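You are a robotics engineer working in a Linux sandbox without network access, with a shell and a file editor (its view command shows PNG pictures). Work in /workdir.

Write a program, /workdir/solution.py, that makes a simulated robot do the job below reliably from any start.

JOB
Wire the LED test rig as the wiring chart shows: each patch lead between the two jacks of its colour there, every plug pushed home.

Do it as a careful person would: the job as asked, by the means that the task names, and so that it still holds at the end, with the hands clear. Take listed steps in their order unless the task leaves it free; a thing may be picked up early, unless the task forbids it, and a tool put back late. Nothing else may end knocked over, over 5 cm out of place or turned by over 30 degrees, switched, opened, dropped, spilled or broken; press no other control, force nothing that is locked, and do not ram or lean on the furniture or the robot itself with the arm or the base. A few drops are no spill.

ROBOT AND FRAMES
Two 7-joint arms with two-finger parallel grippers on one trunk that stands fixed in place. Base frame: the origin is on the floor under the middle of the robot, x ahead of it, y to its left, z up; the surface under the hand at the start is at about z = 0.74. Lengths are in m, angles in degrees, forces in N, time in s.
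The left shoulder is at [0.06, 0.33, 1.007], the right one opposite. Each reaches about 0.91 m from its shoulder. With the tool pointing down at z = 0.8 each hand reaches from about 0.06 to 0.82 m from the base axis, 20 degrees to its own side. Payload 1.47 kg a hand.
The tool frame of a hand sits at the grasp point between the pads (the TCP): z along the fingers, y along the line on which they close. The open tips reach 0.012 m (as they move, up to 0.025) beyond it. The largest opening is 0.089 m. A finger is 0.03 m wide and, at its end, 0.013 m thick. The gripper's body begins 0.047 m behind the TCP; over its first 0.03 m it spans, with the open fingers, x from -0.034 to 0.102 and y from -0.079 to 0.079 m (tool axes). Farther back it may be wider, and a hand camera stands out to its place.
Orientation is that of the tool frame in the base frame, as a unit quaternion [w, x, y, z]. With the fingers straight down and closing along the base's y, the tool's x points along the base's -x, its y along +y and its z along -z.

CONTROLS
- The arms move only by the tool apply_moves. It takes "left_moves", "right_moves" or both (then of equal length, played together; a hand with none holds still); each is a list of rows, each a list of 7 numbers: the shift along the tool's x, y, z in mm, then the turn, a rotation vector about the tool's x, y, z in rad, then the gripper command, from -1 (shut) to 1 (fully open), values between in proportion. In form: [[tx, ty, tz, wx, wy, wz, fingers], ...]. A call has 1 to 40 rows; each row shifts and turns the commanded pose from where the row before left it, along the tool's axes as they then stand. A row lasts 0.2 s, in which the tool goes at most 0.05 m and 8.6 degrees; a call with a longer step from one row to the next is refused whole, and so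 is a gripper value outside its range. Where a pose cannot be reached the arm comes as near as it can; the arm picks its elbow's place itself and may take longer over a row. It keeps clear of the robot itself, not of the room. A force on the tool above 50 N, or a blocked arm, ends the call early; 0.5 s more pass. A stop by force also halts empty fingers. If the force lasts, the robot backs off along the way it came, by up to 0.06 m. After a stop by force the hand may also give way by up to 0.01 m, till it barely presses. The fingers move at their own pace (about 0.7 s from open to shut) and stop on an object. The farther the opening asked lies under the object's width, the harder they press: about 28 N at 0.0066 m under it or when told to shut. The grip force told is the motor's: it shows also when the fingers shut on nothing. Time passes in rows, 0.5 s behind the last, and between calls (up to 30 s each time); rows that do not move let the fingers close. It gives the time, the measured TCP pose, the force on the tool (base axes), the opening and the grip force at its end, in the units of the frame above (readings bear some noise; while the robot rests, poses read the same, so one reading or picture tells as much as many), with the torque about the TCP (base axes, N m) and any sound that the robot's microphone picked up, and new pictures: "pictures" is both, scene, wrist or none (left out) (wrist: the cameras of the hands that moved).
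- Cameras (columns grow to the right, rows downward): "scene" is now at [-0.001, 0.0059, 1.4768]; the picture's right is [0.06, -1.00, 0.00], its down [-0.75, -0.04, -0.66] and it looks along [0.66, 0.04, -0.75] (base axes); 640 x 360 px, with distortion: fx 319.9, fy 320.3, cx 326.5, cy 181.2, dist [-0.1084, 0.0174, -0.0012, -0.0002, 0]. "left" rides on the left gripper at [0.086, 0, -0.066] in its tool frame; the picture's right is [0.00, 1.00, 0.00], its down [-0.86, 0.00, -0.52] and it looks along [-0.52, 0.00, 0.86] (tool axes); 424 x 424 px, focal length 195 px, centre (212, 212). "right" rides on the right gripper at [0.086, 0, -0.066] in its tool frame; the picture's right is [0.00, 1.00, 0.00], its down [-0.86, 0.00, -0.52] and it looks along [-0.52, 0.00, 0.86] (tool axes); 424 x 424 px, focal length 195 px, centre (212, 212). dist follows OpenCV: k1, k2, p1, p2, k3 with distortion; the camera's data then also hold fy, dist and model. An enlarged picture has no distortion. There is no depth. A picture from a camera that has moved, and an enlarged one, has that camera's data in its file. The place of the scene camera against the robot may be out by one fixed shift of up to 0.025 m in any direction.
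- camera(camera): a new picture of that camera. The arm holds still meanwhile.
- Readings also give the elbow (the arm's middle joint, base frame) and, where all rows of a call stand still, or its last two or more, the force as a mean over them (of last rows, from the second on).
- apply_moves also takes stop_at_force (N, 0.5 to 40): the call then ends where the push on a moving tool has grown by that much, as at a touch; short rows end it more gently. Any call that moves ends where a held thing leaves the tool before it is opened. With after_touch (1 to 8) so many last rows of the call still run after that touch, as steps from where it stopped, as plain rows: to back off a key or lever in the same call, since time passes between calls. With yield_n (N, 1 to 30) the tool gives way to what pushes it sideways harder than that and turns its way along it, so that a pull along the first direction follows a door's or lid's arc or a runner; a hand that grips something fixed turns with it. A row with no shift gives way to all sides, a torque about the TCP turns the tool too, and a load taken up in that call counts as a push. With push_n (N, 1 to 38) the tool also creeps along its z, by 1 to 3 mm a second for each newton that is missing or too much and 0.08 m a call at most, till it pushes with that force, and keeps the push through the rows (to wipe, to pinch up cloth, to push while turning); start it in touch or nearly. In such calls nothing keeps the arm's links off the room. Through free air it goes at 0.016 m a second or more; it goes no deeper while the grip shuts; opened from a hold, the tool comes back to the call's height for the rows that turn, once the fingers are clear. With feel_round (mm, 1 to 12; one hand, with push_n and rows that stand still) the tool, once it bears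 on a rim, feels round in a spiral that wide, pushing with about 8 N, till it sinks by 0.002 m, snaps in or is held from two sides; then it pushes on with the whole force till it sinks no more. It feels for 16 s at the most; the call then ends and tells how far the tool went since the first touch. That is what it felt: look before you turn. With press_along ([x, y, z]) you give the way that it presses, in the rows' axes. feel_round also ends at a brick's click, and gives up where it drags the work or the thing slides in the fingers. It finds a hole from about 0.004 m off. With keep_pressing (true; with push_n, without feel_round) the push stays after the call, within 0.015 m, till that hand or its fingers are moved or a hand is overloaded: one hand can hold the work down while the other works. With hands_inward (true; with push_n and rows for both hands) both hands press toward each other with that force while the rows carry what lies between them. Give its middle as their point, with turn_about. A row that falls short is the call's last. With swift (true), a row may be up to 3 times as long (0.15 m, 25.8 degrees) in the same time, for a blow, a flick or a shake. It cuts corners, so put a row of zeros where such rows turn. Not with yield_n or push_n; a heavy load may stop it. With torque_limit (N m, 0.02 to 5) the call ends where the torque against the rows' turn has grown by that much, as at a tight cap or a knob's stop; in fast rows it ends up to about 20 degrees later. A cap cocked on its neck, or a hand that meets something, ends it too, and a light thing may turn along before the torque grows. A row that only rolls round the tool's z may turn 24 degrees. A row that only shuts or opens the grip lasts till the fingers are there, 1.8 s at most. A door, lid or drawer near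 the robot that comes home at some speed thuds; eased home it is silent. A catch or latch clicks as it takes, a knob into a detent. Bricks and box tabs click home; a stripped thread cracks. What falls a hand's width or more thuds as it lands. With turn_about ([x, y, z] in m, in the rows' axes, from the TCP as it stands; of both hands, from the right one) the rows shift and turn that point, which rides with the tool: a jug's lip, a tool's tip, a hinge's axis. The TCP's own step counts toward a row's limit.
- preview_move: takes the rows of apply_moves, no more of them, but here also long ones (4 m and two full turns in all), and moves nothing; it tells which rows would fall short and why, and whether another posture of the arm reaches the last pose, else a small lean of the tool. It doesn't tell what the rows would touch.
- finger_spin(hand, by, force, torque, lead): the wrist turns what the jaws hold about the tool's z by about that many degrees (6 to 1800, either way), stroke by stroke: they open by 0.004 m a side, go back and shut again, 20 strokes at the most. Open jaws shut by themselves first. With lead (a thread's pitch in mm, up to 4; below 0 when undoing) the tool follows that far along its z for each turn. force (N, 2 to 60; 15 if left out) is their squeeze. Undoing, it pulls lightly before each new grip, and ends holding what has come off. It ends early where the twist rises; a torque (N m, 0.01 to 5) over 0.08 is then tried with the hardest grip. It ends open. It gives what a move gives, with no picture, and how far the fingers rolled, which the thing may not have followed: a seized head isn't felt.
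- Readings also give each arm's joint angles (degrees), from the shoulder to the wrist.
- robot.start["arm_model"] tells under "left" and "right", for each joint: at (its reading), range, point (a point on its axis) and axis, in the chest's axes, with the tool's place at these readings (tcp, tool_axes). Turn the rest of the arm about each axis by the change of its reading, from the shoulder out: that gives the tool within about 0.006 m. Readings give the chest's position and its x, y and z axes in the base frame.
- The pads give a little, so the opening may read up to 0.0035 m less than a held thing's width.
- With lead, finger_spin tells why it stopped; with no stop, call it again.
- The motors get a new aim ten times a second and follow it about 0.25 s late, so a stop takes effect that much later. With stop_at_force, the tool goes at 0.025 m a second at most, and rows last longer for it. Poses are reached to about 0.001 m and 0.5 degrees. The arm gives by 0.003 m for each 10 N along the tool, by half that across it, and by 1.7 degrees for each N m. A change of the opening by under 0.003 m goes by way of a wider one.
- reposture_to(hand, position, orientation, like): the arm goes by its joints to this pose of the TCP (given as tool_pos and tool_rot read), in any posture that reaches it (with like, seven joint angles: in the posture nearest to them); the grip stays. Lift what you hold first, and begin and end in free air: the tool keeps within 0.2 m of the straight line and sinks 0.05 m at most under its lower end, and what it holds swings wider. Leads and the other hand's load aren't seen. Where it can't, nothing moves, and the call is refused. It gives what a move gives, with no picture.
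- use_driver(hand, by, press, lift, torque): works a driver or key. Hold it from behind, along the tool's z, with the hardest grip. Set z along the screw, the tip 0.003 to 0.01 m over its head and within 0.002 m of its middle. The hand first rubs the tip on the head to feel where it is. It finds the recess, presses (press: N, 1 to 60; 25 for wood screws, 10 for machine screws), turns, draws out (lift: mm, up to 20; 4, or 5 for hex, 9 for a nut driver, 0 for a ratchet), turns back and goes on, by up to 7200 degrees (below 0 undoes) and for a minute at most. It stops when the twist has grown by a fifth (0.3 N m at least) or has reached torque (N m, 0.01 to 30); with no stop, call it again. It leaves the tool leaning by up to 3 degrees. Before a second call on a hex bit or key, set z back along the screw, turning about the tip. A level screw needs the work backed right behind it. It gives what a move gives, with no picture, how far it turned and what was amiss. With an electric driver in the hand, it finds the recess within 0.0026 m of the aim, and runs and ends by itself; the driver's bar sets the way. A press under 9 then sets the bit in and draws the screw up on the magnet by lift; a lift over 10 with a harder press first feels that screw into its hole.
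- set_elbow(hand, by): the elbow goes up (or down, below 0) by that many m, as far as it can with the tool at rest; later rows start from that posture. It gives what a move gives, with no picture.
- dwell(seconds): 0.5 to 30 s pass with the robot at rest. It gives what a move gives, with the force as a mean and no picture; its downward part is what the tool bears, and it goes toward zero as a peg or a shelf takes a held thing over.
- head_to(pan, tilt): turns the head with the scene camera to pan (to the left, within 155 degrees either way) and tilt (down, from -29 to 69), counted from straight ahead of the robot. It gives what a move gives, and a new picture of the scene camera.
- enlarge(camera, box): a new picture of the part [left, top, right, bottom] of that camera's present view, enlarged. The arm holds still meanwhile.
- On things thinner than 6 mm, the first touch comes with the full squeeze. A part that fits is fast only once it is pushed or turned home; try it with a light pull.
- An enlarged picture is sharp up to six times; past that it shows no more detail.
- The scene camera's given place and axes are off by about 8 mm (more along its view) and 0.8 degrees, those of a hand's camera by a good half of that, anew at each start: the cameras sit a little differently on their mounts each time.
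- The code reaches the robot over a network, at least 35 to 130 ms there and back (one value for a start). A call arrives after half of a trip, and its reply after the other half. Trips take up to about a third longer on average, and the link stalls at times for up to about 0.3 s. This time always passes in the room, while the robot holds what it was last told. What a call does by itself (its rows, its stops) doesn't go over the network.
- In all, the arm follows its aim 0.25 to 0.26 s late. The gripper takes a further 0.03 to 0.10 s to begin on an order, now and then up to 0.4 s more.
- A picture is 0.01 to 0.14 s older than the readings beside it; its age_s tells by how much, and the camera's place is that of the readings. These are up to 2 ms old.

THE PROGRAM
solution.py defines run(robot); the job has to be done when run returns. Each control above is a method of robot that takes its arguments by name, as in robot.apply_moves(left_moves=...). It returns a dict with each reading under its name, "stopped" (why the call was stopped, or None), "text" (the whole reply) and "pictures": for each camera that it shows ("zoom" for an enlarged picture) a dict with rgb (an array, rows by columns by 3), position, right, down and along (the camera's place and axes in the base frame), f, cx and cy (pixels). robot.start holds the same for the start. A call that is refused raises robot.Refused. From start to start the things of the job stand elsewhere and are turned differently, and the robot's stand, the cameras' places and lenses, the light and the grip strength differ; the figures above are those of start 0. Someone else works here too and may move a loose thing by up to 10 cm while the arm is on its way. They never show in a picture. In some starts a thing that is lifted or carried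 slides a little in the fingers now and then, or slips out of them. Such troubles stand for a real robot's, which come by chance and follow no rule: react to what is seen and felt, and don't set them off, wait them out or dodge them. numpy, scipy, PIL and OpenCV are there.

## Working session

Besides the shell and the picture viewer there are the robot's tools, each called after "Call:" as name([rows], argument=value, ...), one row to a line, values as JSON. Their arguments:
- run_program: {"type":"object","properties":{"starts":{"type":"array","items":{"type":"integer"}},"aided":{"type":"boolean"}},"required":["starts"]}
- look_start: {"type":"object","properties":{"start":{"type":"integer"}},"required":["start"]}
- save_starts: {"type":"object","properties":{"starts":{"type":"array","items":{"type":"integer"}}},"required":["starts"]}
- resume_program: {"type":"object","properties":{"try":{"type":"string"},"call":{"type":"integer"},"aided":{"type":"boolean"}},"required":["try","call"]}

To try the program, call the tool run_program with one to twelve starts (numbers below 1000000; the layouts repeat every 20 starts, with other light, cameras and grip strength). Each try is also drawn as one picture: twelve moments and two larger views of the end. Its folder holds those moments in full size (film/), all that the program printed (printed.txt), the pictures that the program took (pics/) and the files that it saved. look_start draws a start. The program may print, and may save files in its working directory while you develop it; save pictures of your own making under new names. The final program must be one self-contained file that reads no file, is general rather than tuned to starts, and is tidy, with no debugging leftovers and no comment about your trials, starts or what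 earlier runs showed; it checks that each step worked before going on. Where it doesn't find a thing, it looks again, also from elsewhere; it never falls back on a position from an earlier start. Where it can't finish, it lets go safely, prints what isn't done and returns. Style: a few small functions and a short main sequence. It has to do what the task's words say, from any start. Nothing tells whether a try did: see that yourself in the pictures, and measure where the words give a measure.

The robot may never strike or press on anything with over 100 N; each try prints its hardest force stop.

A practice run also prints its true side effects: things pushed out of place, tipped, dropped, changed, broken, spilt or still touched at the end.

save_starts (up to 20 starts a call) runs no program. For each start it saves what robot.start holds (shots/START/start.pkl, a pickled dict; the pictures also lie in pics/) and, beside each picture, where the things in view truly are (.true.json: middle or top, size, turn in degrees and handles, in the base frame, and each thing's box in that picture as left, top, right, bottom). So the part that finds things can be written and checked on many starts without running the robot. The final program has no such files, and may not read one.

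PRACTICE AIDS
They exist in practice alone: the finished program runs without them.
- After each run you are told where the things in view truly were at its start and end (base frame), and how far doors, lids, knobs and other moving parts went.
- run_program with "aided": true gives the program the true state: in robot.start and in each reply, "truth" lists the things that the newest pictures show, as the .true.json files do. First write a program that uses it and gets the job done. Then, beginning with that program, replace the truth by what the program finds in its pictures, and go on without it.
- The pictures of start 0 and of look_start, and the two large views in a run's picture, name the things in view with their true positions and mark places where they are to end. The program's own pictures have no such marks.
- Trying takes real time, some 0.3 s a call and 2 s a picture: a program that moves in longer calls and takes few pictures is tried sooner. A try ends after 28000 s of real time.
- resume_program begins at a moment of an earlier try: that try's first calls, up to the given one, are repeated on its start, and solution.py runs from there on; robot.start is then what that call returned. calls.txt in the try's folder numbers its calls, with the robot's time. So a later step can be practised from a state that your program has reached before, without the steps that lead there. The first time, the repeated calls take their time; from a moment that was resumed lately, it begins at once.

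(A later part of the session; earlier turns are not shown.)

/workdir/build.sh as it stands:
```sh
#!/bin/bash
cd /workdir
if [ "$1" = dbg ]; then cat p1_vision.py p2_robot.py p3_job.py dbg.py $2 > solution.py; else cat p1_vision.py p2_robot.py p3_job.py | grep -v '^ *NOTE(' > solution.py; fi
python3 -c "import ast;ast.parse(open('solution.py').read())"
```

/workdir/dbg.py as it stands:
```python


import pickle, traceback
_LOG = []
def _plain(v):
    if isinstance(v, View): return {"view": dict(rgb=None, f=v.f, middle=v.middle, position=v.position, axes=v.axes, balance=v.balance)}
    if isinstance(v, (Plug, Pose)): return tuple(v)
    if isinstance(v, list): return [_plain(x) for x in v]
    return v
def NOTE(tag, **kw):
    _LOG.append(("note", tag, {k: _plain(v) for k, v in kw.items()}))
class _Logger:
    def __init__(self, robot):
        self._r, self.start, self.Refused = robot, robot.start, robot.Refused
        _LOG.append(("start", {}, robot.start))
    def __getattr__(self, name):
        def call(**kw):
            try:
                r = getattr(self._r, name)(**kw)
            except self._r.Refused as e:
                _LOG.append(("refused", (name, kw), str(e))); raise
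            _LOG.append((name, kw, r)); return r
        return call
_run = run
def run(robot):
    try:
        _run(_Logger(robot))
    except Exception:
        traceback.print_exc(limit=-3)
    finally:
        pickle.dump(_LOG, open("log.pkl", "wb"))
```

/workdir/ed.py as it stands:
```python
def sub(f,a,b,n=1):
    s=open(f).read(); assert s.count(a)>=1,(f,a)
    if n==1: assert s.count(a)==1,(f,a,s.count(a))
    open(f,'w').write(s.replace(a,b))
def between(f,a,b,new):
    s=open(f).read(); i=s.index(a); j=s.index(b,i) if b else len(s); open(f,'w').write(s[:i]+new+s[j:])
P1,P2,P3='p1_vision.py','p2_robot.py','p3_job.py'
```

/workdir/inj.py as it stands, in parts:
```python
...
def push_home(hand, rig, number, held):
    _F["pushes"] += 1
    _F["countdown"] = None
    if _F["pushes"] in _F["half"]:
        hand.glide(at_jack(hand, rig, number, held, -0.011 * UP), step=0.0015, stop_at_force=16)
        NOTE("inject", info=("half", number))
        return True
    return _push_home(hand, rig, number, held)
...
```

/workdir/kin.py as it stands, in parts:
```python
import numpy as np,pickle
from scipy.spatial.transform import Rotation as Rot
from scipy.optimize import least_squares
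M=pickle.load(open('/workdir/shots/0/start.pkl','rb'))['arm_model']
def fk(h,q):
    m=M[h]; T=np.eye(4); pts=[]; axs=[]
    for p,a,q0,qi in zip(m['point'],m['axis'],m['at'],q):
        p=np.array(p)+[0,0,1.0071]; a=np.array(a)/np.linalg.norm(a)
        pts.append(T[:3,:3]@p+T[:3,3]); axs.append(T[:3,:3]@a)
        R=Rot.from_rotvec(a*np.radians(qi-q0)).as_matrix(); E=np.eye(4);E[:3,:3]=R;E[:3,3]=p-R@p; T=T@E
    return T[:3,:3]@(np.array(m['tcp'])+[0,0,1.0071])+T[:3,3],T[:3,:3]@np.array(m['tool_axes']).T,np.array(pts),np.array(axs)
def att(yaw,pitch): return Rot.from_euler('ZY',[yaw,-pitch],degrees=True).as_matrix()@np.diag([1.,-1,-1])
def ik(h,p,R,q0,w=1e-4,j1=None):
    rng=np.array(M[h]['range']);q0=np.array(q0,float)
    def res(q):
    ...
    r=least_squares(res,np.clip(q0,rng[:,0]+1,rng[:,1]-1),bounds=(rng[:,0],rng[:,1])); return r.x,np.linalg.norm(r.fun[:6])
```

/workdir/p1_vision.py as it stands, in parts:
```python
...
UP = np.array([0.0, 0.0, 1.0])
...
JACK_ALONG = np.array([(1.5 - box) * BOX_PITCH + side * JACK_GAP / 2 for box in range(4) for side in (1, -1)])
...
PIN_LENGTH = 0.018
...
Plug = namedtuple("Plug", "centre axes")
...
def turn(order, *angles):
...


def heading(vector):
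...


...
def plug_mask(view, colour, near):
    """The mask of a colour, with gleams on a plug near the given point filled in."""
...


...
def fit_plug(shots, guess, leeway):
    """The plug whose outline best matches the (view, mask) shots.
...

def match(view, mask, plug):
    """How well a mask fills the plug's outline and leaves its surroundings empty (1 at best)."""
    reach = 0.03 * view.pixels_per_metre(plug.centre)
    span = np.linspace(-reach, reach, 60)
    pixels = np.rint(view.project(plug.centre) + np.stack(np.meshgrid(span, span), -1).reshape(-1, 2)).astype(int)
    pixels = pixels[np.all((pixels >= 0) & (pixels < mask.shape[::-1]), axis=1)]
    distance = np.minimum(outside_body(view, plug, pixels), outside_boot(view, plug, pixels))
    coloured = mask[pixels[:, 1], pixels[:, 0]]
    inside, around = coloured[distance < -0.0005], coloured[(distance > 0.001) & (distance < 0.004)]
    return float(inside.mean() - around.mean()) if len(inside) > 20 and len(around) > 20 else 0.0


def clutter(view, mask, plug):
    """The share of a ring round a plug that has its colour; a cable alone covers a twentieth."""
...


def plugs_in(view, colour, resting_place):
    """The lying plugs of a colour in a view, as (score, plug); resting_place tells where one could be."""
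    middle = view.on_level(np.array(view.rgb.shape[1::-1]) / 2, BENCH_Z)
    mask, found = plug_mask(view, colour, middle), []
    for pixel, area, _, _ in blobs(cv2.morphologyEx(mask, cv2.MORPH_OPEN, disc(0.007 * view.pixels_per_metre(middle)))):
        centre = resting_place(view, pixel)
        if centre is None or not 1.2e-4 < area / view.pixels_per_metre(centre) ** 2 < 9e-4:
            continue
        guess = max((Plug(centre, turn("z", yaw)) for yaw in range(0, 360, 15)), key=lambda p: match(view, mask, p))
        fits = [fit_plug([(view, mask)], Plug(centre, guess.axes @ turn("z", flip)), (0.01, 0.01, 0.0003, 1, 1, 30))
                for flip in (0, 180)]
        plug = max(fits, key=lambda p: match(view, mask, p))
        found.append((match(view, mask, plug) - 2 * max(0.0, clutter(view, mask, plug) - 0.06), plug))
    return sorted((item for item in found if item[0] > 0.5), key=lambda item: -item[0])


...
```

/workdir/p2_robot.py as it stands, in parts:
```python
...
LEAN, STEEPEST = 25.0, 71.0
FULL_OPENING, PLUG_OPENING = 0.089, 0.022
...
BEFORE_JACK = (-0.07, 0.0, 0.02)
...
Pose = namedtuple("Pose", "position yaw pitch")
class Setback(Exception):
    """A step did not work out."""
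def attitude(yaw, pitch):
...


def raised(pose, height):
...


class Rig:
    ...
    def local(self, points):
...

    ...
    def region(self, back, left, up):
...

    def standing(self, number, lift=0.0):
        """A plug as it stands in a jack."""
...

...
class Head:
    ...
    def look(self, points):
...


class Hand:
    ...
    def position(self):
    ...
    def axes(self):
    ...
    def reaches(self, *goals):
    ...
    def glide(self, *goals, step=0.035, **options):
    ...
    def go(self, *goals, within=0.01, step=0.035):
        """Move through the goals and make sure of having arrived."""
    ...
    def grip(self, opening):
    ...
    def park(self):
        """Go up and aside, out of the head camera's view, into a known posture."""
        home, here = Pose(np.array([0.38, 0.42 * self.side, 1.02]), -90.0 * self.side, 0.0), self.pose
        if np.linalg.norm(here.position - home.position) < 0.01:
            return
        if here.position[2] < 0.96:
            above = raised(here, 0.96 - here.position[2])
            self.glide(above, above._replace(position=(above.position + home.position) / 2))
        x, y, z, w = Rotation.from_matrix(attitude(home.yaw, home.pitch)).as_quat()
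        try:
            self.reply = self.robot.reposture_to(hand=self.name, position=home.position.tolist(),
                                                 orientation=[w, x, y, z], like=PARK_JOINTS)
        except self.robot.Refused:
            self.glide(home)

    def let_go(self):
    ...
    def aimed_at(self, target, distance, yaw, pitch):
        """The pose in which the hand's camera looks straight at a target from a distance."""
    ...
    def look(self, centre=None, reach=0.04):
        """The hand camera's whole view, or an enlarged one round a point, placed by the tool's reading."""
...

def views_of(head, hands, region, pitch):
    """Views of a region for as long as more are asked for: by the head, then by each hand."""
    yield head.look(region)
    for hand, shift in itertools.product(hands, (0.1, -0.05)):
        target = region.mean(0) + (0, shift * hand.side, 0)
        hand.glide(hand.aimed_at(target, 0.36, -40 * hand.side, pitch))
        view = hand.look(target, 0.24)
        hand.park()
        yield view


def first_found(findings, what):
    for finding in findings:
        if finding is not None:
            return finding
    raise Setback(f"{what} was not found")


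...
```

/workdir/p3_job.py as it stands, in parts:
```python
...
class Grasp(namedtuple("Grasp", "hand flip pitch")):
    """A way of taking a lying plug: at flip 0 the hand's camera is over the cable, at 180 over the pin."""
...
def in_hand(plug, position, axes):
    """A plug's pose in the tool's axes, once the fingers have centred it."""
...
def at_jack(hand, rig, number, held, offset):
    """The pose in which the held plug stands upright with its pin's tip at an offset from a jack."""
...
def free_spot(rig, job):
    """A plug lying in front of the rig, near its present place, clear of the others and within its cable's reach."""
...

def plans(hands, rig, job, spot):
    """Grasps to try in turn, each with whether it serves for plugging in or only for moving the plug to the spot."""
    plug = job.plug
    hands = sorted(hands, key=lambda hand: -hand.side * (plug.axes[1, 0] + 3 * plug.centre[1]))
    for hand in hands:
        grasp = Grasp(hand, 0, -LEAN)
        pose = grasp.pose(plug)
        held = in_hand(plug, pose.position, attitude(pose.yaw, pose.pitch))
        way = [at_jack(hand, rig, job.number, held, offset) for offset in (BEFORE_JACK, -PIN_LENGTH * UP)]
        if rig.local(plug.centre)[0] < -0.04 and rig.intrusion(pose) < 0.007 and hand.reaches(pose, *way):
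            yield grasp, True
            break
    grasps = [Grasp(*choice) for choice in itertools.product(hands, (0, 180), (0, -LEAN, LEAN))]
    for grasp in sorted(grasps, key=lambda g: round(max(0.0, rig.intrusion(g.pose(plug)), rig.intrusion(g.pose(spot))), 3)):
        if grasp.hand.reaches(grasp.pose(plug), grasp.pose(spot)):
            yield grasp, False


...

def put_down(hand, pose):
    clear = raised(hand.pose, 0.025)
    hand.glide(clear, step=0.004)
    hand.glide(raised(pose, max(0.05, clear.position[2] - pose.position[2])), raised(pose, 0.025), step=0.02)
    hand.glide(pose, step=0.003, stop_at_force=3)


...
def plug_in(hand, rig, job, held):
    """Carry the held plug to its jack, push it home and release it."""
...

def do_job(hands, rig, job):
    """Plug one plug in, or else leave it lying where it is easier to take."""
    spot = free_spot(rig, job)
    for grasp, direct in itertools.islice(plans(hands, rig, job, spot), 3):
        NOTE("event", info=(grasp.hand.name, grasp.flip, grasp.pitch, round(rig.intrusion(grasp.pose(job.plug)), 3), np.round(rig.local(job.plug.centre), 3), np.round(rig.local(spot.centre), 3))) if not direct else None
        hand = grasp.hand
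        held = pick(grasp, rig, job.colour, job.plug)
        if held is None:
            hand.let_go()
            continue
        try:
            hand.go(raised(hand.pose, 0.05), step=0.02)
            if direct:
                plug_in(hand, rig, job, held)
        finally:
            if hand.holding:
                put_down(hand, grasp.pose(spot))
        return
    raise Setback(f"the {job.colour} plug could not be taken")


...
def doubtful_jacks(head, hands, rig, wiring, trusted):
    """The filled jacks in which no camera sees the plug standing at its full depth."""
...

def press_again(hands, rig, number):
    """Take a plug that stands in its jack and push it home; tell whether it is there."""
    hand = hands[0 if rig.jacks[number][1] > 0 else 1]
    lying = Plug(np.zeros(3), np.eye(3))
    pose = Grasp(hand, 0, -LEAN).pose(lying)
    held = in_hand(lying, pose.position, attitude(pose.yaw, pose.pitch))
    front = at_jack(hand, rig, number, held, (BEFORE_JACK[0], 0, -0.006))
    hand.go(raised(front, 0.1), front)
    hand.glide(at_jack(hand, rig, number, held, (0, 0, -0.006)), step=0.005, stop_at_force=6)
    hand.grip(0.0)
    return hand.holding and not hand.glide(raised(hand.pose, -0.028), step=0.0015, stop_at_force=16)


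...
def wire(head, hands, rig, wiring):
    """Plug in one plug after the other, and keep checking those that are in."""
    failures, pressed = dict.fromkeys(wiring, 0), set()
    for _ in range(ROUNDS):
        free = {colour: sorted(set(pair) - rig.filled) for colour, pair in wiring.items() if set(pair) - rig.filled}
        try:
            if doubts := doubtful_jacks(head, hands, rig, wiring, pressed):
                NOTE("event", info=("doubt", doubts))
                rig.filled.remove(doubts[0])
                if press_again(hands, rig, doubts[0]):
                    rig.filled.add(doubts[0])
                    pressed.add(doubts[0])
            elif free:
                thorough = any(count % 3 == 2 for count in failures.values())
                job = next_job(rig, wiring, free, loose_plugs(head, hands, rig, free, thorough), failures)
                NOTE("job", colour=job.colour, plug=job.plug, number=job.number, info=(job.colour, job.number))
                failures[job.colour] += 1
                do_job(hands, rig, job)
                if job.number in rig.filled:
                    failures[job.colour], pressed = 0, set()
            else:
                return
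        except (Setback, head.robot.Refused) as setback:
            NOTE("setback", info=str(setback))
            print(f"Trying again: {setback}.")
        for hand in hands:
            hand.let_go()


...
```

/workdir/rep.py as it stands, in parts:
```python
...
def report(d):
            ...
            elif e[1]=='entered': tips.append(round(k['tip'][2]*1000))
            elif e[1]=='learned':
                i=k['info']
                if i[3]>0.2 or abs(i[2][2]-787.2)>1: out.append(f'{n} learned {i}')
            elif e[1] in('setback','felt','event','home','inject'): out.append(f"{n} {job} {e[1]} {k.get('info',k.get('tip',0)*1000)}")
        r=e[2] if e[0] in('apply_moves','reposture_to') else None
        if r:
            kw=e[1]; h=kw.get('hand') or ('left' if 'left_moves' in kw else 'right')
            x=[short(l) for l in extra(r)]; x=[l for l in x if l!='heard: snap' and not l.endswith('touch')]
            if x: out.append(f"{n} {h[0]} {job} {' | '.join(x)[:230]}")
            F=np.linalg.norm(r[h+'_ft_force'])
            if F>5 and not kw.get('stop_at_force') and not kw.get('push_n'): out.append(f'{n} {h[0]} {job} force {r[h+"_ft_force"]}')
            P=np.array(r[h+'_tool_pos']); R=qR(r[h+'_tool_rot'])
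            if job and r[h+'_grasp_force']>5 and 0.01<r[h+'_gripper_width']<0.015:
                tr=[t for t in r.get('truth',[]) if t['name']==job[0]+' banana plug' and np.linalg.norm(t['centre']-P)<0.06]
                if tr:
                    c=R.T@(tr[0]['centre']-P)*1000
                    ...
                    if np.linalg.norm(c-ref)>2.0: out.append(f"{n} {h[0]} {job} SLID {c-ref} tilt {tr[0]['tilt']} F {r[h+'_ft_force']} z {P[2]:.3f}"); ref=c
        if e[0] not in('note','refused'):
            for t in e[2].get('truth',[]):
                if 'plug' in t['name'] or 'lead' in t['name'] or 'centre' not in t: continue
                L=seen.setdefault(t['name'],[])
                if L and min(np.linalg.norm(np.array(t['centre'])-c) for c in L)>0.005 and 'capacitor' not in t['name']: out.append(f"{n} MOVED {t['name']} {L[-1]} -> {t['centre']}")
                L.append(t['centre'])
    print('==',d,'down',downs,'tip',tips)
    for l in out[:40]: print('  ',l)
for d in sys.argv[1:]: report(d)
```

```bash
cd /workdir && python3 - <<'E'
from ed import *
# --- vision
sub(P1,'''def match(view, mask, plug):''','''def fit_either_way(shots, guess, leeway):
    """The better fit of a plug as guessed and with its ends swapped, and its worst match."""
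    fits = [fit_plug(shots, Plug(guess.centre, guess.axes @ turn("z", flip)), leeway) for flip in (0, 180)]
    scores = [[match(view, mask, plug) for view, mask in shots] for plug in fits]
    best = int(np.argmax(np.sum(scores, axis=1)))
    return fits[best], min(scores[best])


def match(view, mask, plug):''')
sub(P1,'''        fits = [fit_plug([(view, mask)], Plug(centre, guess.axes @ turn("z", flip)), (0.01, 0.01, 0.0003, 1, 1, 30))
                for flip in (0, 180)]
        plug = max(fits, key=lambda p: match(view, mask, p))
        found.append((match(view, mask, plug) - 2 * max(0.0, clutter(view, mask, plug) - 0.06), plug))
''','''        plug, score = fit_either_way([(view, mask)], guess, (0.01, 0.01, 0.0003, 1, 1, 30))
        found.append((score - 2 * max(0.0, clutter(view, mask, plug) - 0.06), plug))
''')
# --- robot
sub(P2,'''            self.glide(above, above._replace(position=(above.position + home.position) / 2))''','''            self.glide(above, Pose((above.position + home.position) / 2, here.yaw, here.pitch / 3), step=0.025)''')
between(P2,'def views_of(','def first_found(','''def views_of(head, hands, region, pitch):
    """Views of a region for as long as more are asked for: by the head, then by each hand."""
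    yield head.look(region)
    reach = min(0.24, np.ptp(region, axis=0).max())
    for hand, (shift, yaw) in itertools.product(hands, ((0.4, -40), (-0.2, -15))):
        target = region.mean(0) + (0, shift * reach * hand.side, 0)
        hand.glide(hand.aimed_at(target, 0.36, yaw * hand.side, pitch))
        view = hand.look(target, reach)
        hand.park()
        yield view


''')
# --- job
between(P3,'def plans(','def put_down(','''def cable_bend(job, grasp, yaw):
    """How far round the fingers the cable is bent once the hand has taken the plug and turned to a yaw."""
    lying = (heading(-job.plug.axes[:, 0]) - heading(job.other_end - job.plug.centre) + 180) % 360 - 180
    return abs(lying + yaw - grasp.pose(job.plug).yaw)


def plans(hands, rig, job):
    """Grasps to try in turn, each with whether it serves for plugging in or only for moving the plug."""
    plug, spot = job.plug, free_spot(rig, job)
    hands = sorted(hands, key=lambda hand: -hand.side * (plug.axes[1, 0] + 3 * plug.centre[1]))
    for grasp in (Grasp(hand, 0, -LEAN) for hand in hands):
        pose = grasp.pose(plug)
        held = in_hand(plug, pose.position, attitude(pose.yaw, pose.pitch))
        way = [at_jack(grasp.hand, rig, job.number, held, offset) for offset in (BEFORE_JACK, -PIN_LENGTH * UP)]
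        clear = rig.local(plug.centre)[0] < -0.04 and rig.intrusion(pose) < 0.007
        if clear and cable_bend(job, grasp, way[0].yaw) < 150 and grasp.hand.reaches(pose, *way):
            yield grasp, True
            break

    def cost(grasp):
        intrusion = max(0.0, rig.intrusion(grasp.pose(plug)), rig.intrusion(grasp.pose(spot)))
        return round(intrusion, 3) + (0.02 if cable_bend(job, grasp, grasp.pose(spot).yaw) > 150 else 0)

    for grasp in sorted((Grasp(*choice) for choice in itertools.product(hands, (0, 180), (0, -LEAN, LEAN))), key=cost):
        if grasp.hand.reaches(grasp.pose(plug), grasp.pose(spot)):
            yield grasp, False


# ---------------------------------------------------------------- handling one plug

def examine(grasp, rig, colour, plug):
    """Find a lying plug exactly, by a look from above and one from the pose before the grasp."""
    hand = grasp.hand
    for _ in range(3):
        over = hand.aimed_at(plug.centre, 0.2, grasp.pose(plug).yaw, 10)
        hand.go(raised(over, 0.09), over)
        top = hand.look(plug.centre, 0.09)
        seen = [p for _, p in plugs_in(top, colour, rig.resting_place)]
        if not seen:
            break
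        plug = min(seen, key=lambda p: np.linalg.norm(p.centre - plug.centre))
        hand.go(raised(Grasp(hand, 0, -LEAN).pose(Plug(plug.centre, turn("z", over.yaw + 180))), 0.06))
        shots = [(view, plug_mask(view, colour, plug.centre)) for view in (top, hand.look(plug.centre))]
        for leeway, enough in (((0.01, 0.01, 0.01, 30, 1, 20), 0.82), ((0.02, 0.02, 0.03, 30, 25, 30), 0.55)):
            fitted, score = fit_either_way(shots, plug, leeway)
            NOTE("examined", colour=colour, plug=fitted, views=[s[0] for s in shots], info=round(score, 2))
            if score > enough:
                return fitted
    raise Setback(f"the {colour} plug was not where it had been seen")


def close_on(hand, pose):
    """Go down to a pose as far as is free and shut the fingers; tell by how much the hand stayed above it."""
    hand.go(raised(pose, 0.018), within=0.0008)
    hand.glide(pose, step=0.004, stop_at_force=5)
    NOTE("down", err=hand.position - pose.position)
    height = hand.position[2] - pose.position[2]
    hand.grip(0.0)
    return height


def pick(grasp, rig, colour, plug):
    """Take a plug by its body; return its pose in the tool's axes, or None."""
    hand, aside = grasp.hand, -0.014 * rig.axes[:, 0]
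    if close_on(hand, grasp.pose(plug)) > 0.002 and hand.holding and -0.08 < rig.local(plug.centre)[0] < -0.04:
        # The hand rests on a box: draw the plug out from there and take it deeper.
        hand.go(raised(hand.pose._replace(position=hand.position + aside), 0.001), step=0.005)
        hand.grip(PLUG_OPENING)
        hand.go(raised(hand.pose, 0.05), step=0.02)
        plug = examine(grasp, rig, colour, plug._replace(centre=plug.centre + aside))
        close_on(hand, grasp.pose(plug))
    return in_hand(plug, hand.position, hand.axes) if hand.holding else None


''')
between(P3,'def do_job(','def press_again(','''def carry(grasp, direct, rig, job, held):
    """Plug the held plug in, or else lay it down where it is easier to take."""
    hand = grasp.hand
    try:
        hand.go(raised(hand.pose, 0.05), step=0.02)
        if direct:
            plug_in(hand, rig, job, held)
    finally:
        if hand.holding:
            put_down(hand, grasp.pose(free_spot(rig, job)))


def do_job(hands, rig, job):
    """Take the job's plug and carry it; plan anew if it lies otherwise than thought or is not caught."""
    missed = []
    for _ in range(4):
        grasp, direct = first_found((plan for plan in plans(hands, rig, job) if plan not in missed), "a grasp")
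        NOTE("event", info=(grasp.hand.name, grasp.flip, grasp.pitch, round(rig.intrusion(grasp.pose(job.plug)), 3), np.round(1000 * rig.local(job.plug.centre)), round(heading(job.plug.axes[:, 0])), np.round(1000 * rig.local(free_spot(rig, job).centre)))) if not direct else None
        thought, job = job.plug, job._replace(plug=examine(grasp, rig, job.colour, job.plug))
        if np.linalg.norm(job.plug.centre - thought.centre) < 0.015 and job.plug.axes[:, 0] @ thought.axes[:, 0] > 0.9:
            held = pick(grasp, rig, job.colour, job.plug)
            if held is not None:
                return carry(grasp, direct, rig, job, held)
            missed.append((grasp, direct))
        NOTE("event", info=("replan", len(missed), np.round(1000 * (job.plug.centre - thought.centre)), np.round(job.plug.axes[:, 0], 2)))
        grasp.hand.let_go()
    raise Setback(f"the {job.colour} plug could not be taken")


def looks_home(view, rig, colour, number):
    mask = plug_mask(view, colour, rig.jacks[number])
    score, lift = max((match(view, mask, rig.standing(number, lift)), lift) for lift in np.arange(-0.004, 0.016, 0.001))
    NOTE("home", info=(colour, number, round(score, 2), round(lift * 1000))) if not (score > 0.72 and lift < 0.0035) else None
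    return score > 0.72 and lift < 0.0035


def doubtful_jack(head, hands, rig, wiring, trusted):
    """A filled jack in which no camera sees the plug standing at its full depth, or None."""
    overview = head.look(rig.region((-0.03, 0.05), (-0.24, 0.24), (0, 0.05)))
    for colour, pair in wiring.items():
        for number in set(pair) & rig.filled - trusted:
            closer = views_of(head, hands, rig.region((-0.03, 0.03), JACK_ALONG[number] + (-0.03, 0.03), (0, 0.04)), 80)
            if not any(looks_home(view, rig, colour, number) for view in itertools.chain([overview], closer)):
                return number
    return None


''')
sub(P3,'''            if doubts := doubtful_jacks(head, hands, rig, wiring, pressed):
                NOTE("event", info=("doubt", doubts))
                rig.filled.remove(doubts[0])
                if press_again(hands, rig, doubts[0]):
                    rig.filled.add(doubts[0])
                    pressed.add(doubts[0])
''','''            if (doubt := doubtful_jack(head, hands, rig, wiring, pressed)) is not None:
                NOTE("event", info=("doubt", doubt))
                rig.filled.remove(doubt)
                if press_again(hands, rig, doubt):
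                    rig.filled.add(doubt)
                    pressed.add(doubt)
''')
sub(P3,'set(pair) & rig.filled - trusted','rig.filled.intersection(pair) - trusted')
sub('inj.py','-0.011 * UP','-0.008 * UP')
sub('rep.py','out[:40]','out[:30]')
sub('rep.py',"x=[l for l in x if l!='heard: snap' and not l.endswith('touch')]","x=[l[:20]+l[l.find('(row'):][:70] if '(row' in l else l for l in x if l!='heard: snap' and not l.endswith('touch')]")
E
./build.sh dbg inj.py
```

```text
(no output)
```

Call:
run_program(starts=[14,16,17], aided=true)

```text
start 14: the program ran to its end; ended at 1035 s after 618 calls; force stops 0; side effects: none; picture: runs/020_start14/film.png
truly, at the start (base frame, m): red patch lead middle [0.548, -0.029, 0.743]; red banana plug middle [0.548, 0.164, 0.746], turned -81.0 degrees; red banana plug middle [0.547, -0.221, 0.746], turned -79.0 degrees; yellow patch lead middle [0.434, -0.03, 0.743]; yellow banana plug middle [0.435, 0.163, 0.746], turned -107.0 degrees; yellow banana plug middle [0.433, -0.222, 0.746], turned -80.0 degrees; green patch lead middle [0.579, -0.038, 0.743]; green banana plug middle [0.579, 0.155, 0.746], turned -77.0 degrees; green banana plug middle [0.579, -0.23, 0.746], turned -73.0 degrees; blue patch lead middle [0.474, 0.015, 0.743]; blue banana plug middle [0.476, 0.208, 0.746], turned -109.0 degrees; blue banana plug middle [0.472, -0.177, 0.746], turned -77.0 degrees; smoothing capacitor middle [0.465, 0.276, 0.765], turned -90.0 degrees; heat sink middle [0.545, 0.28, 0.791], turned -90.0 degrees; smoothing capacitor middle [0.465, 0.33, 0.765], turned -90.0 degrees; fuse carrier middle [0.545, 0.333, 0.765], turned -90.0 degrees
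truly, at the end (base frame, m): red patch lead middle [0.673, 0.056, 0.841]; red banana plug middle [0.646, 0.163, 0.795], turned 84.0 degrees; red banana plug middle [0.646, -0.069, 0.795], turned -171.0 degrees; yellow patch lead middle [0.64, -0.196, 0.821]; yellow banana plug middle [0.646, -0.117, 0.795], turned -14.0 degrees; yellow banana plug middle [0.646, -0.185, 0.795], turned -174.0 degrees; green patch lead middle [0.658, -0.093, 0.854]; green banana plug middle [0.646, 0.047, 0.795], turned -10.0 degrees; green banana plug middle [0.646, -0.233, 0.795], turned -176.0 degrees; blue patch lead middle [0.636, 0.074, 0.809]; blue banana plug middle [0.646, 0.115, 0.795], turned -8.0 degrees; blue banana plug middle [0.646, -0.001, 0.795], turned -169.0 degrees; yellow duster middle [0.399, -0.441, 0.761]; square rectifier middle [0.465, 0.384, 0.755], turned -90.0 degrees; smoothing capacitor middle [0.465, 0.33, 0.765], turned -90.0 degrees; cube relay middle [0.545, 0.384, 0.78], turned -90.0 degrees
Trying again: the red plug slipped in the fingers.
Trying again: the red plug was not where it had been seen.
Trying again: the red plug was not where it had been seen.
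Trying again: the red plug was not where it had been seen.
Trying again: the red plug was not where it had been seen.
All four leads are plugged in.

start 16: the program ran to its end; ended at 1040 s after 587 calls; force stops 0; side effects: none; picture: runs/020_start16/film.png
truly, at the start (base frame, m): red patch lead middle [0.536, -0.024, 0.743]; red banana plug middle [0.535, 0.169, 0.746], turned -81.0 degrees; red banana plug middle [0.537, -0.216, 0.746], turned -79.0 degrees; yellow patch lead middle [0.446, -0.037, 0.743]; yellow banana plug middle [0.458, 0.155, 0.746], turned -110.0 degrees; yellow banana plug middle [0.434, -0.229, 0.746], turned -83.0 degrees; green patch lead middle [0.584, -0.03, 0.743]; green banana plug middle [0.583, 0.163, 0.746], turned -76.0 degrees; green banana plug middle [0.585, -0.222, 0.746], turned -73.0 degrees; blue patch lead middle [0.492, -0.008, 0.743]; blue banana plug middle [0.493, 0.184, 0.746], turned -109.0 degrees; blue banana plug middle [0.489, -0.201, 0.746], turned -77.0 degrees; heat sink middle [0.545, 0.28, 0.791], turned -90.0 degrees; smoothing capacitor middle [0.465, 0.276, 0.765], turned -90.0 degrees; smoothing capacitor middle [0.465, 0.33, 0.765], turned -90.0 degrees; fuse carrier middle [0.545, 0.333, 0.765], turned -90.0 degrees
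truly, at the end (base frame, m): red patch lead middle [0.679, 0.046, 0.865]; red banana plug middle [0.646, 0.163, 0.795], turned -6.0 degrees; red banana plug middle [0.646, -0.069, 0.795], turned -170.0 degrees; yellow patch lead middle [0.639, -0.196, 0.821]; yellow banana plug middle [0.646, -0.117, 0.795], turned -15.0 degrees; yellow banana plug middle [0.646, -0.185, 0.795], turned -175.0 degrees; green patch lead middle [0.663, -0.092, 0.847]; green banana plug middle [0.646, 0.047, 0.795], turned -9.0 degrees; green banana plug middle [0.646, -0.233, 0.795], turned -176.0 degrees; blue patch lead middle [0.675, 0.039, 0.88]; blue banana plug middle [0.646, 0.115, 0.795], turned -8.0 degrees; blue banana plug middle [0.649, -0.034, 0.776], turned -179.0 degrees; yellow duster middle [0.399, -0.441, 0.761]; square rectifier middle [0.465, 0.384, 0.755], turned -90.0 degrees; smoothing capacitor middle [0.465, 0.33, 0.765], turned -90.0 degrees; cube relay middle [0.545, 0.384, 0.78], turned -90.0 degrees
Trying again: the red plug slipped in the fingers.
Trying again: the red plug slipped in the fingers.
Trying again: the blue plug slipped in the fingers.
Trying again: the blue plug was not where it had been seen.
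Trying again: the blue plug was not where it had been seen.
Trying again: the blue plug was not where it had been seen.
Trying again: the blue plug was not where it had been seen.
Trying again: the blue plug was not where it had been seen.
Trying again: the blue plug was not where it had been seen.
Trying again: the blue plug was not where it had been seen.
Trying again: the blue plug was not where it had been seen.
Trying again: the blue plug was not where it had been seen.
Trying again: the blue plug was not where it had been seen.
Trying again: the blue plug was not where it had been seen.
Trying again: the blue plug was not where it had been seen.
Trying again: the blue plug was not where it had been seen.
Trying again: the blue plug was not where it had been seen.
Trying again: the blue plug was not where it had been seen.
Trying again: the blue plug was not where it had been seen.
Trying again: the blue plug was not where it had been seen.
Trying again: the blue plug was not where it had been seen.
Not fully plugged in: blue.

start 17: the program ran to its end; ended at 813 s after 445 calls; force stops 0; side effects: none; picture: runs/020_start17/film.png
truly, at the start (base frame, m): red patch lead middle [0.491, -0.021, 0.743]; red banana plug middle [0.489, 0.172, 0.746], turned -81.0 degrees; red banana plug middle [0.491, -0.213, 0.746], turned -79.0 degrees; yellow patch lead middle [0.393, -0.017, 0.743]; yellow banana plug middle [0.377, 0.175, 0.746], turned -102.0 degrees; yellow banana plug middle [0.409, -0.209, 0.746], turned -75.0 degrees; green patch lead middle [0.533, -0.029, 0.743]; green banana plug middle [0.526, 0.163, 0.746], turned -75.0 degrees; green banana plug middle [0.539, -0.222, 0.746], turned -71.0 degrees; blue patch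 lead middle [0.448, -0.013, 0.743]; blue banana plug middle [0.456, 0.179, 0.746], turned -111.0 degrees; blue banana plug middle [0.44, -0.206, 0.746], turned -79.0 degrees; heat sink middle [0.495, 0.28, 0.791], turned -90.0 degrees; smoothing capacitor middle [0.415, 0.276, 0.765], turned -90.0 degrees; smoothing capacitor middle [0.415, 0.33, 0.765], turned -90.0 degrees; fuse carrier middle [0.495, 0.333, 0.765], turned -90.0 degrees
truly, at the end (base frame, m): red patch lead middle [0.631, 0.049, 0.865]; red banana plug middle [0.596, 0.163, 0.795], turned -7.0 degrees; red banana plug middle [0.596, -0.069, 0.795], turned -169.0 degrees; yellow patch lead middle [0.59, -0.195, 0.821]; yellow banana plug middle [0.596, -0.117, 0.795], turned -15.0 degrees; yellow banana plug middle [0.596, -0.185, 0.795], turned -174.0 degrees; green patch lead middle [0.607, -0.092, 0.856]; green banana plug middle [0.596, 0.047, 0.795], turned -14.0 degrees; green banana plug middle [0.596, -0.233, 0.795], turned -173.0 degrees; blue patch lead middle [0.645, 0.043, 0.864]; blue banana plug middle [0.596, 0.115, 0.795], turned -99.0 degrees; blue banana plug middle [0.596, -0.001, 0.795], turned -168.0 degrees; yellow duster middle [0.349, -0.441, 0.761]; cube relay middle [0.495, 0.384, 0.78], turned -90.0 degrees; square rectifier middle [0.415, 0.384, 0.755], turned -90.0 degrees; smoothing capacitor middle [0.415, 0.33, 0.765], turned -90.0 degrees
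Trying again: the green plug slipped in the fingers.
Trying again: the green plug slipped in the fingers.
Trying again: the blue plug slipped in the fingers.
Trying again: the blue plug slipped in the fingers.
Trying again: the blue plug slipped in the fingers.
All four leads are plugged in.
```

```bash
cd /workdir && python3 rep.py runs/020_start14 runs/020_start16 runs/020_start17 | cut -c1-200 | grep -v "out of r"
```

```text
== runs/020_start14 down [1, 3, 0, 0, 0, 18, 15, 0, 1, -1, 0, -1, -1, 13, 1, -1] tip [-17, -19, -18, -18, -18, -19, -17]
   159 ('red', 0) inject ('drop', 0, 6)
   165 ('red', 0) setback the red plug slipped in the fingers
   175 ('red', 0) event ('left', 0, 0, 0.068, array([ 28., 259., -41.]), 153, array([-100.,  190.,  -41.]))
   179 ('red', 0) event ('replan', 0, array([-12.,  -6.,  16.]), array([-0.4,  0.7, -0.6]))
   183 ('red', 0) event ('left', 0, -25.0, -0.012, array([ 16., 253., -25.]), 117, array([-100.,  190.,  -41.]))
   190 l ('red', 0) force [-2.3, 5.2, 2.6]
   191 l ('red', 0) force [-0.5, 5.8, 2.3]
   193 ('red', 0) event ('replan', 1, array([ 1., -2., -1.]), array([-0.5,  0.8, -0.3]))
   198 ('red', 0) event ('left', 0, 25.0, 0.019, array([ 18., 251., -25.]), 120, array([-100.,  190.,  -41.]))
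   210 ('red', 0) setback the red plug was not where it had been seen
   228 ('red', 0) event ('left', 0, 0, 0.068, array([ 29., 260., -41.]), 154, array([-100.,  190.,  -41.]))
   232 ('red', 0) event ('replan', 0, array([-12.,  -6.,  16.]), array([-0.3,  0.7, -0.6]))
   236 ('red', 0) event ('left', 0, -25.0, -0.012, array([ 17., 254., -25.]), 117, array([-100.,  190.,  -41.]))
   248 l ('red', 0) force [-0.8, 3.9, 3.4]
   250 ('red', 0) event ('replan', 1, array([ 1., -3.,  0.]), array([-0.5,  0.8, -0.4]))
   255 ('red', 0) event ('left', 0, 25.0, 0.018, array([ 18., 251., -24.]), 121, array([-100.,  190.,  -41.]))
   267 ('red', 0) setback the red plug was not where it had been seen
   297 ('blue', 1) event ('left', 0, -25.0, 0.015, array([-170.,  245.,  -41.]), 144, array([-160.,  220.,  -41.]))
== runs/020_start16 down [4, 0, 4, 1, -1, 1, 0, 1, 0, 0, -1, -1, 1] tip [-18, -18, -17, -18, -18, -18]
   104 ('green', 2) inject ('half', 2)
   109 ('green', 2) home ('green', 2, 0.94, 8)
   110 ('green', 2) home ('green', 2, 0.93, 7)
   114 ('green', 2) home ('green', 2, 0.92, 8)
   118 ('green', 2) home ('green', 2, 0.87, 9)
   122 ('green', 2) home ('green', 2, 0.93, 8)
   126 ('green', 2) home ('green', 2, 0.92, 7)
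   126 ('green', 2) event ('doubt', 2)
   129 l ('green', 2) SLID [-6.9 -1.1 -0.7] tilt 1 F [-0.3, 1.8, 0.6] z 0.827
   183 ('red', 4) inject ('drop', 1, 19)
   183 ('red', 4) setback the red plug slipped in the fingers
   201 ('red', 4) inject ('drop', 3, 18)
   201 ('red', 4) setback the red plug slipped in the fingers
   283 r ('blue', 3) STOP 3: the held thing left the tool; the commanded pose is now the measured one
   283 ('blue', 3) inject ('drop', 4, 7)
   289 ('blue', 3) setback the blue plug slipped in the fingers
   296 ('blue', 1) event ('left', 0, 0, 0.009, array([-163.,  217.,  -41.]), 160, array([-140.,  200.,  -41.]))
   350 ('blue', 3) event ('left', 0, 25.0, 0.029, array([-6.,  0.,  6.]), 172, array([-100.,    0.,  -41.]))
   352 ('blue', 3) setback the blue plug was not where it had been seen
   357 ('blue', 3) event ('left', 0, 25.0, 0.029, array([-6.,  0.,  6.]), 172, array([-100.,    0.,  -41.]))
   359 ('blue', 3) setback the blue plug was not where it had been seen
   373 ('blue', 3) event ('left', 0, 25.0, 0.029, array([-6.,  0.,  6.]), 172, array([-100.,    0.,  -41.]))
   375 ('blue', 3) setback the blue plug was not where it had been seen
   432 ('blue', 3) event ('left', 0, 25.0, 0.029, array([-6.,  0.,  6.]), 172, array([-100.,    0.,  -41.]))
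   434 ('blue', 3) setback the blue plug was not where it had been seen
   439 ('blue', 3) event ('left', 0, 25.0, 0.029, array([-6.,  0.,  6.]), 172, array([-100.,    0.,  -41.]))
   441 ('blue', 3) setback the blue plug was not where it had been seen
   444 ('blue', 3) home ('green', 7, 0.72, 2)
   456 ('blue', 3) event ('left', 0, 25.0, 0.029, array([-6.,  0.,  6.]), 172, array([-100.,    0.,  -41.]))
   458 ('blue', 3) setback the blue plug was not where it had been seen
== runs/020_start17 down [0, 4, 0, -1, -1, 0, 1, 1, 0, -1, -1, -1, 0, -1, 0] tip [-13, -17, -18, -16, -18, -18, -18, -18]
   56 l ('green', 2) SLID [-2.6  1.   0.3] tilt 3 F [0.5, 1.0, 0.7] z 0.832
   61 ('green', 2) inject ('half', 2)
   66 ('green', 2) home ('green', 2, 0.92, 12)
   67 ('green', 2) home ('green', 2, 0.91, 13)
   71 ('green', 2) home ('green', 2, 0.89, 12)
   75 ('green', 2) home ('green', 2, 0.89, 11)
   79 ('green', 2) home ('green', 2, 0.89, 10)
   83 ('green', 2) home ('green', 2, 0.9, 10)
   83 ('green', 2) event ('doubt', 2)
   86 l ('green', 2) SLID [-0.4  0.4  4.7] tilt 3 F [0.5, -1.2, 0.3] z 0.827
   117 r ('green', 7) SLID [-5.7 -0.8 -1.1] tilt 31 F [0.4, 1.0, -0.9] z 0.852
   121 ('green', 7) setback the green plug slipped in the fingers
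   147 r ('green', 7) SLID [ 1.5  1.7 -0.1] tilt 5 F [-1.4, 0.1, 1.6] z 0.815
   153 ('green', 7) setback the green plug slipped in the fingers
   266 ('blue', 3) inject ('drop', 9, 18)
   266 ('blue', 3) setback the blue plug slipped in the fingers
   284 ('blue', 1) inject ('drop', 11, 15)
   284 ('blue', 1) setback the blue plug slipped in the fingers
   327 ('blue', 1) event ('left', 180, 25.0, 0.015, array([-97., 249., -41.]), 140, array([-100.,  220.,  -41.]))
   356 ('blue', 1) inject ('drop', 1, 5)
   357 ('blue', 1) setback the blue plug slipped in the fingers
```

```bash
cd /workdir && python3 pic.py runs/020_start14 171 176 178 185 187 200-210 && cp viz/m.png viz/m2.png && python3 pic.py runs/020_start16 345 347 351; python3 ana.py runs/020_start17 108 156 | cut -c1-150
```

```text
108 app r 7  t195 [ 524 -216  830] F [0 0 0] w22.1 [ 24  21  -2 114 -25  60 -46] wz1076
   # 109 examined 0.95
110 app r 4  t196 [ 523 -215  789] F [0 0 1] w22.1 [ 24  26  -2 113 -24  57 -42] wz1037
111 app r 3  t198 [ 525 -214  789] F [0 0 0] w22.1 [ 24  26  -2 114 -24  56 -42] wz1036
112 app r 3  t199 [ 525 -215  788] F [0 0 0] w22.1 [ 24  26  -2 113 -25  57 -42] wz1035
113 app r 3  t200 [ 524 -214  788] F [0 0 0] w22.1 [ 24  26  -2 113 -24  57 -42] wz1036
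114 app r 7  stop_=5 t202 [ 524 -214  771] F [-1 -1  0] w22.1 [ 24  28  -2 114 -25  54 -41] wz1019
   # 114 down [-0.1  0.2  0.3]
115 app r 3  t203 [ 524 -214  771] F [ 0  0 -1] w12.8 [ 24  28  -2 114 -25  54 -41] wz1019
116 app r 5  t205 [ 524 -214  820] F [1 0 0] w12.8 [ 24  23  -1 113 -24  60 -44] wz1068
117 app r 18  t210 [ 502 -235  852] F [ 0  1 -1] w12.8 [-14  36  36 160  19 -82 -17] wz889
   # 118 hold
   # 118 refit (array([-1.1,  0. , 23.2]), 78.4)
119 app r 9  t213 [ 502 -234  877] F [0 1 0] w12.8 [-15  28  39 162  22 -76 -16] wz913
120 app r 24  t219 [ 498 -143  794] F [1 0 0] w12.8 [-18  42  58 110 -56  77 -22] wz1047
121 app r 10  stop_=3 t221 [ 496 -144  780] F [ 0 -1  2] w12.8 [-17  44  58 111 -58  76 -21] wz1034 STOP 8: touch
   # 121 setback the green plug slipped in the fingers
122 app r 3  t222 [ 495 -143  779] F [0 0 0] w21.5 [-17  44  58 111 -58  76 -20] wz1033
123 app r 7  t224 [ 494 -106  864] F [-1  0  0] w21.5 [-15  39  64 104 -50  86 -24] wz1118
124 app r 13  t227 [ 437 -264  987] F [1 0 0] w21.5 [-89  41 120 127 -42  84 -43] wz1239
125 rep r 0  t230 [ 380 -420 1020] F [0 0 0] w21.5 [  -7  -29   -7  135   -4   74 -102] wz1268
   # 127 scan
   # 127 job ('green', 7)
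129 app r 14  t235 [ 498 -166  855] F [ 0  0 -1] w21.5 [  8   7   9 130  13  42 -84] wz1097
131 app r 7  t237 [ 495 -153  831] F [1 0 0] w21.5 [ 25  20   6 115 -27  61 -44] wz1078
   # 132 examined 0.87
133 app r 4  t239 [ 496 -153  796] F [0 0 0] w21.5 [ 26  25   5 113 -26  60 -37] wz1046
134 app r 3  t240 [ 494 -152  797] F [0 0 1] w21.5 [ 26  25   6 114 -26  60 -37] wz1047
135 app r 3  t241 [ 495 -152  797] F [ 0  0 -1] w21.5 [ 25  25   6 113 -26  60 -37] wz1047
136 app r 7  stop_=5 t243 [ 496 -153  778] F [0 0 0] w21.5 [ 26  27   5 114 -27  58 -36] wz1028
   # 136 down [ 0.2 -0.6 -0.9]
137 app r 3  t245 [ 495 -153  778] F [ 0 -1  0] w14.0 [ 26  27   5 114 -27  58 -36] wz1028
138 app r 5  t246 [ 495 -151  828] F [-1 -1  1] w14.0 [ 26  22   6 112 -25  64 -38] wz1077
139 app r 19  t252 [ 503 -238  853] F [ 0  0 -1] w14.0 [-18  36  39 160  19 -80 -19] wz894
   # 140 hold
   # 140 refit (array([ 0.9,  0. , 26.8]), 70.1)
141 app r 7  t254 [ 568 -234  842] F [0 0 0] w14.0 [-14  45  33 147  13 -81 -22] wz860
142 app r 6  t255 [ 572 -235  834] F [ 0 -1 -1] w14.0 [-14  47  32 145  12 -81 -22] wz852
143 app r 3  t256 [ 571 -235  833] F [ 0  0 -1] w14.0 [-14  47  32 145  12 -82 -22] wz849
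144 app r 3  t258 [ 571 -234  834] F [0 0 0] w14.0 [-14  47  32 145  12 -81 -22] wz852
145 app r 3  t259 [ 571 -236  833] F [0 0 1] w14.0 [-14  47  32 145  12 -81 -22] wz850
146 app r 17  stop_=5 t263 [ 572 -236  823] F [0 0 3] w13.7 [-13  50  30 144  10 -83 -22] wz838
   # 146 dab [ 1.8 -1.  -5.8]
147 app r 19  stop_=16 t266 [ 571 -235  815] F [-1  0  2] w13.1 [-12  52  29 143   9 -85 -22] wz825 STOP 12: touch
   # 147 entered [  1.6   0.4 -13.2]
148 app r 11  t268 [ 571 -235  850] F [1 0 0] w13.1 [-14  43  32 147  13 -79 -21] wz868
149 app r 6  t270 [ 500 -236  846] F [ 0  0 -1] w13.1 [-13  45  34 158  14 -92 -19] wz862
   # 150 hold
   # 150 refit (array([ 2.1,  0. , 28.4]), 75.3)
151 app r 9  t273 [ 501 -235  872] F [0 0 0] w13.1 [-15  37  37 160  18 -87 -18] wz888
152 app r 24  t278 [ 496 -142  797] F [1 1 0] w13.1 [-15  39  54 111 -53  74 -24] wz1050
153 app r 11  stop_=3 t281 [ 496 -144  776] F [0 0 1] w13.1 [-14  40  52 112 -55  72 -22] wz1030 STOP 9: touch
   # 153 setback the green plug slipped in the fingers
154 app r 3  t282 [ 496 -144  776] F [ 1  0 -1] w22.1 [-13  40  52 112 -55  72 -22] wz1029
155 app r 7  t284 [ 496 -107  858] F [0 0 0] w22.1 [-10  35  56 104 -46  82 -27] wz1111
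156 app r 14  t288 [ 438 -262  990] F [-1  1  0] w22.1 [-39 -25  47 129  10  69 -88] wz1235
```

View /workdir/viz/m2.png

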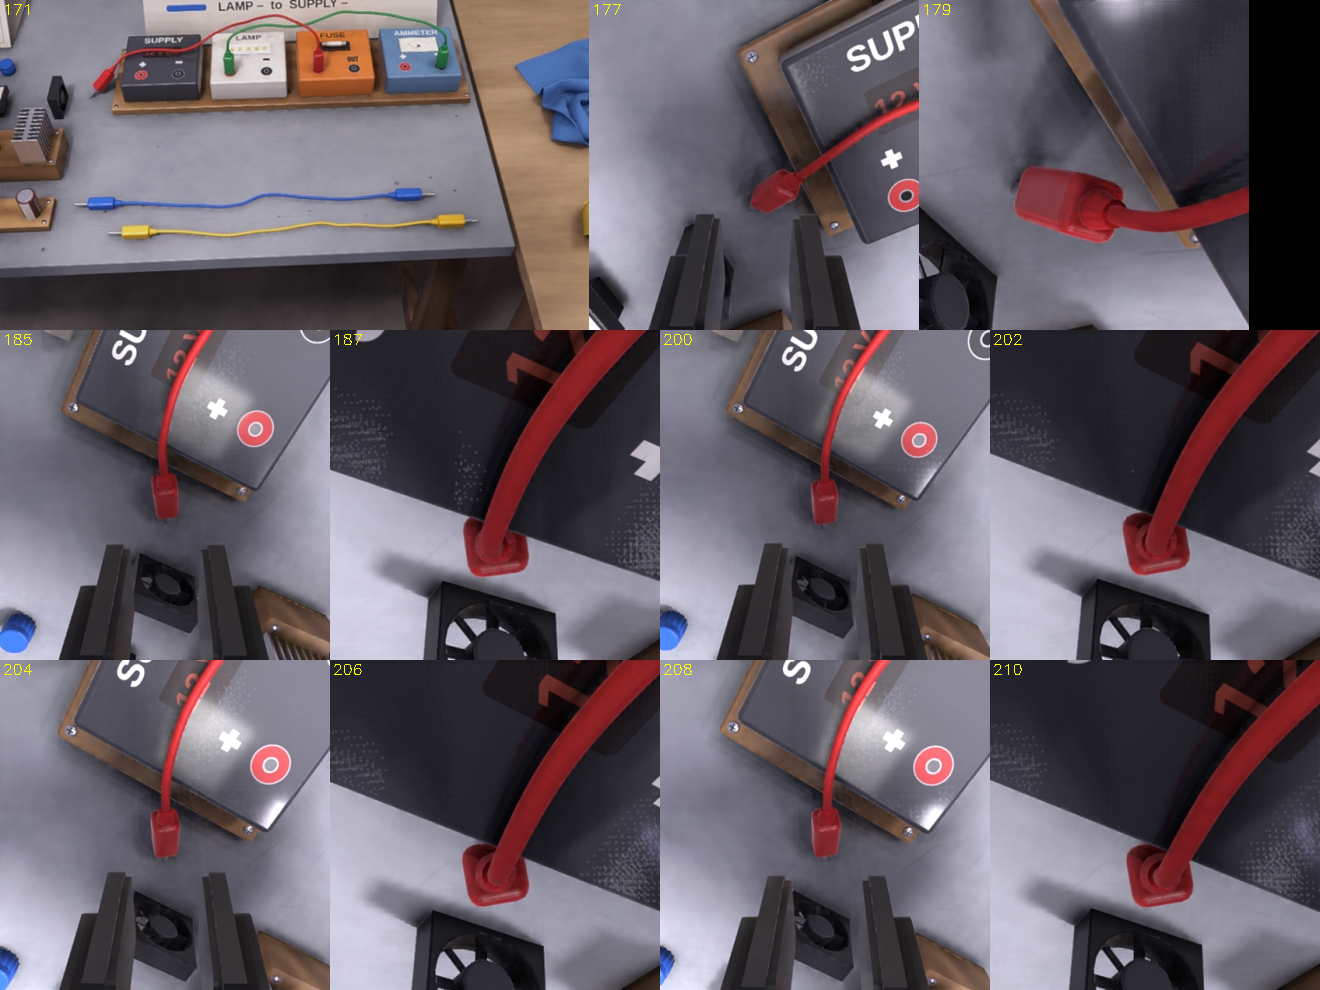

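View /workdir/viz/m.png

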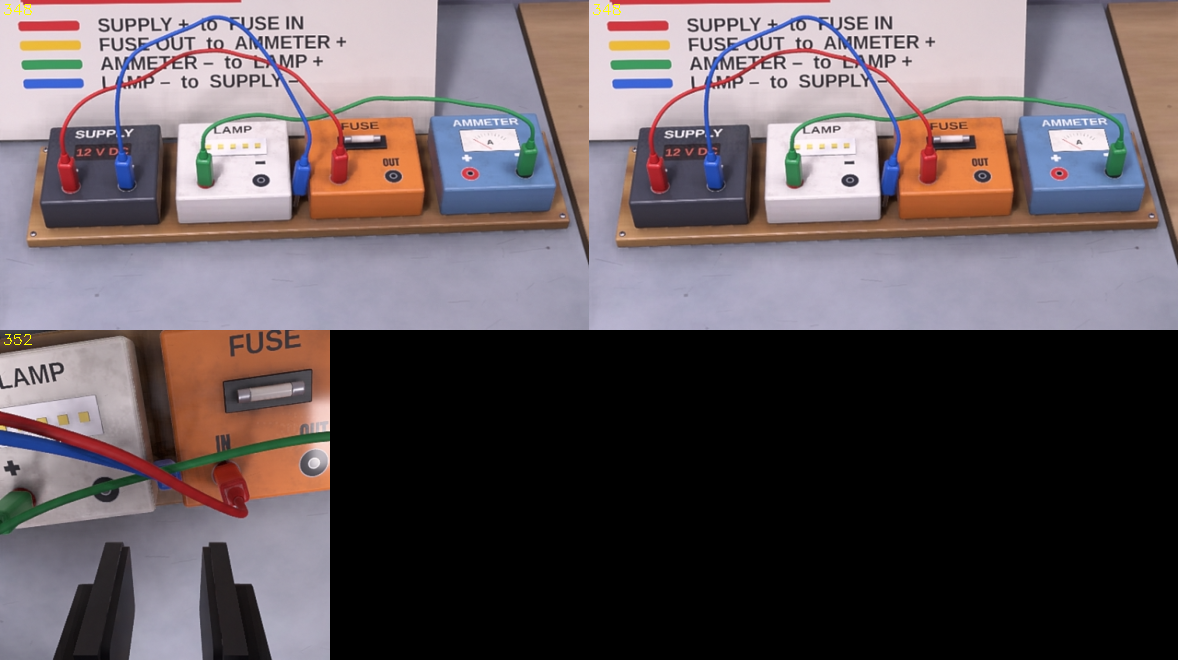

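```bash
cd /workdir
./build.sh dbg
```

```text
(no output)
```

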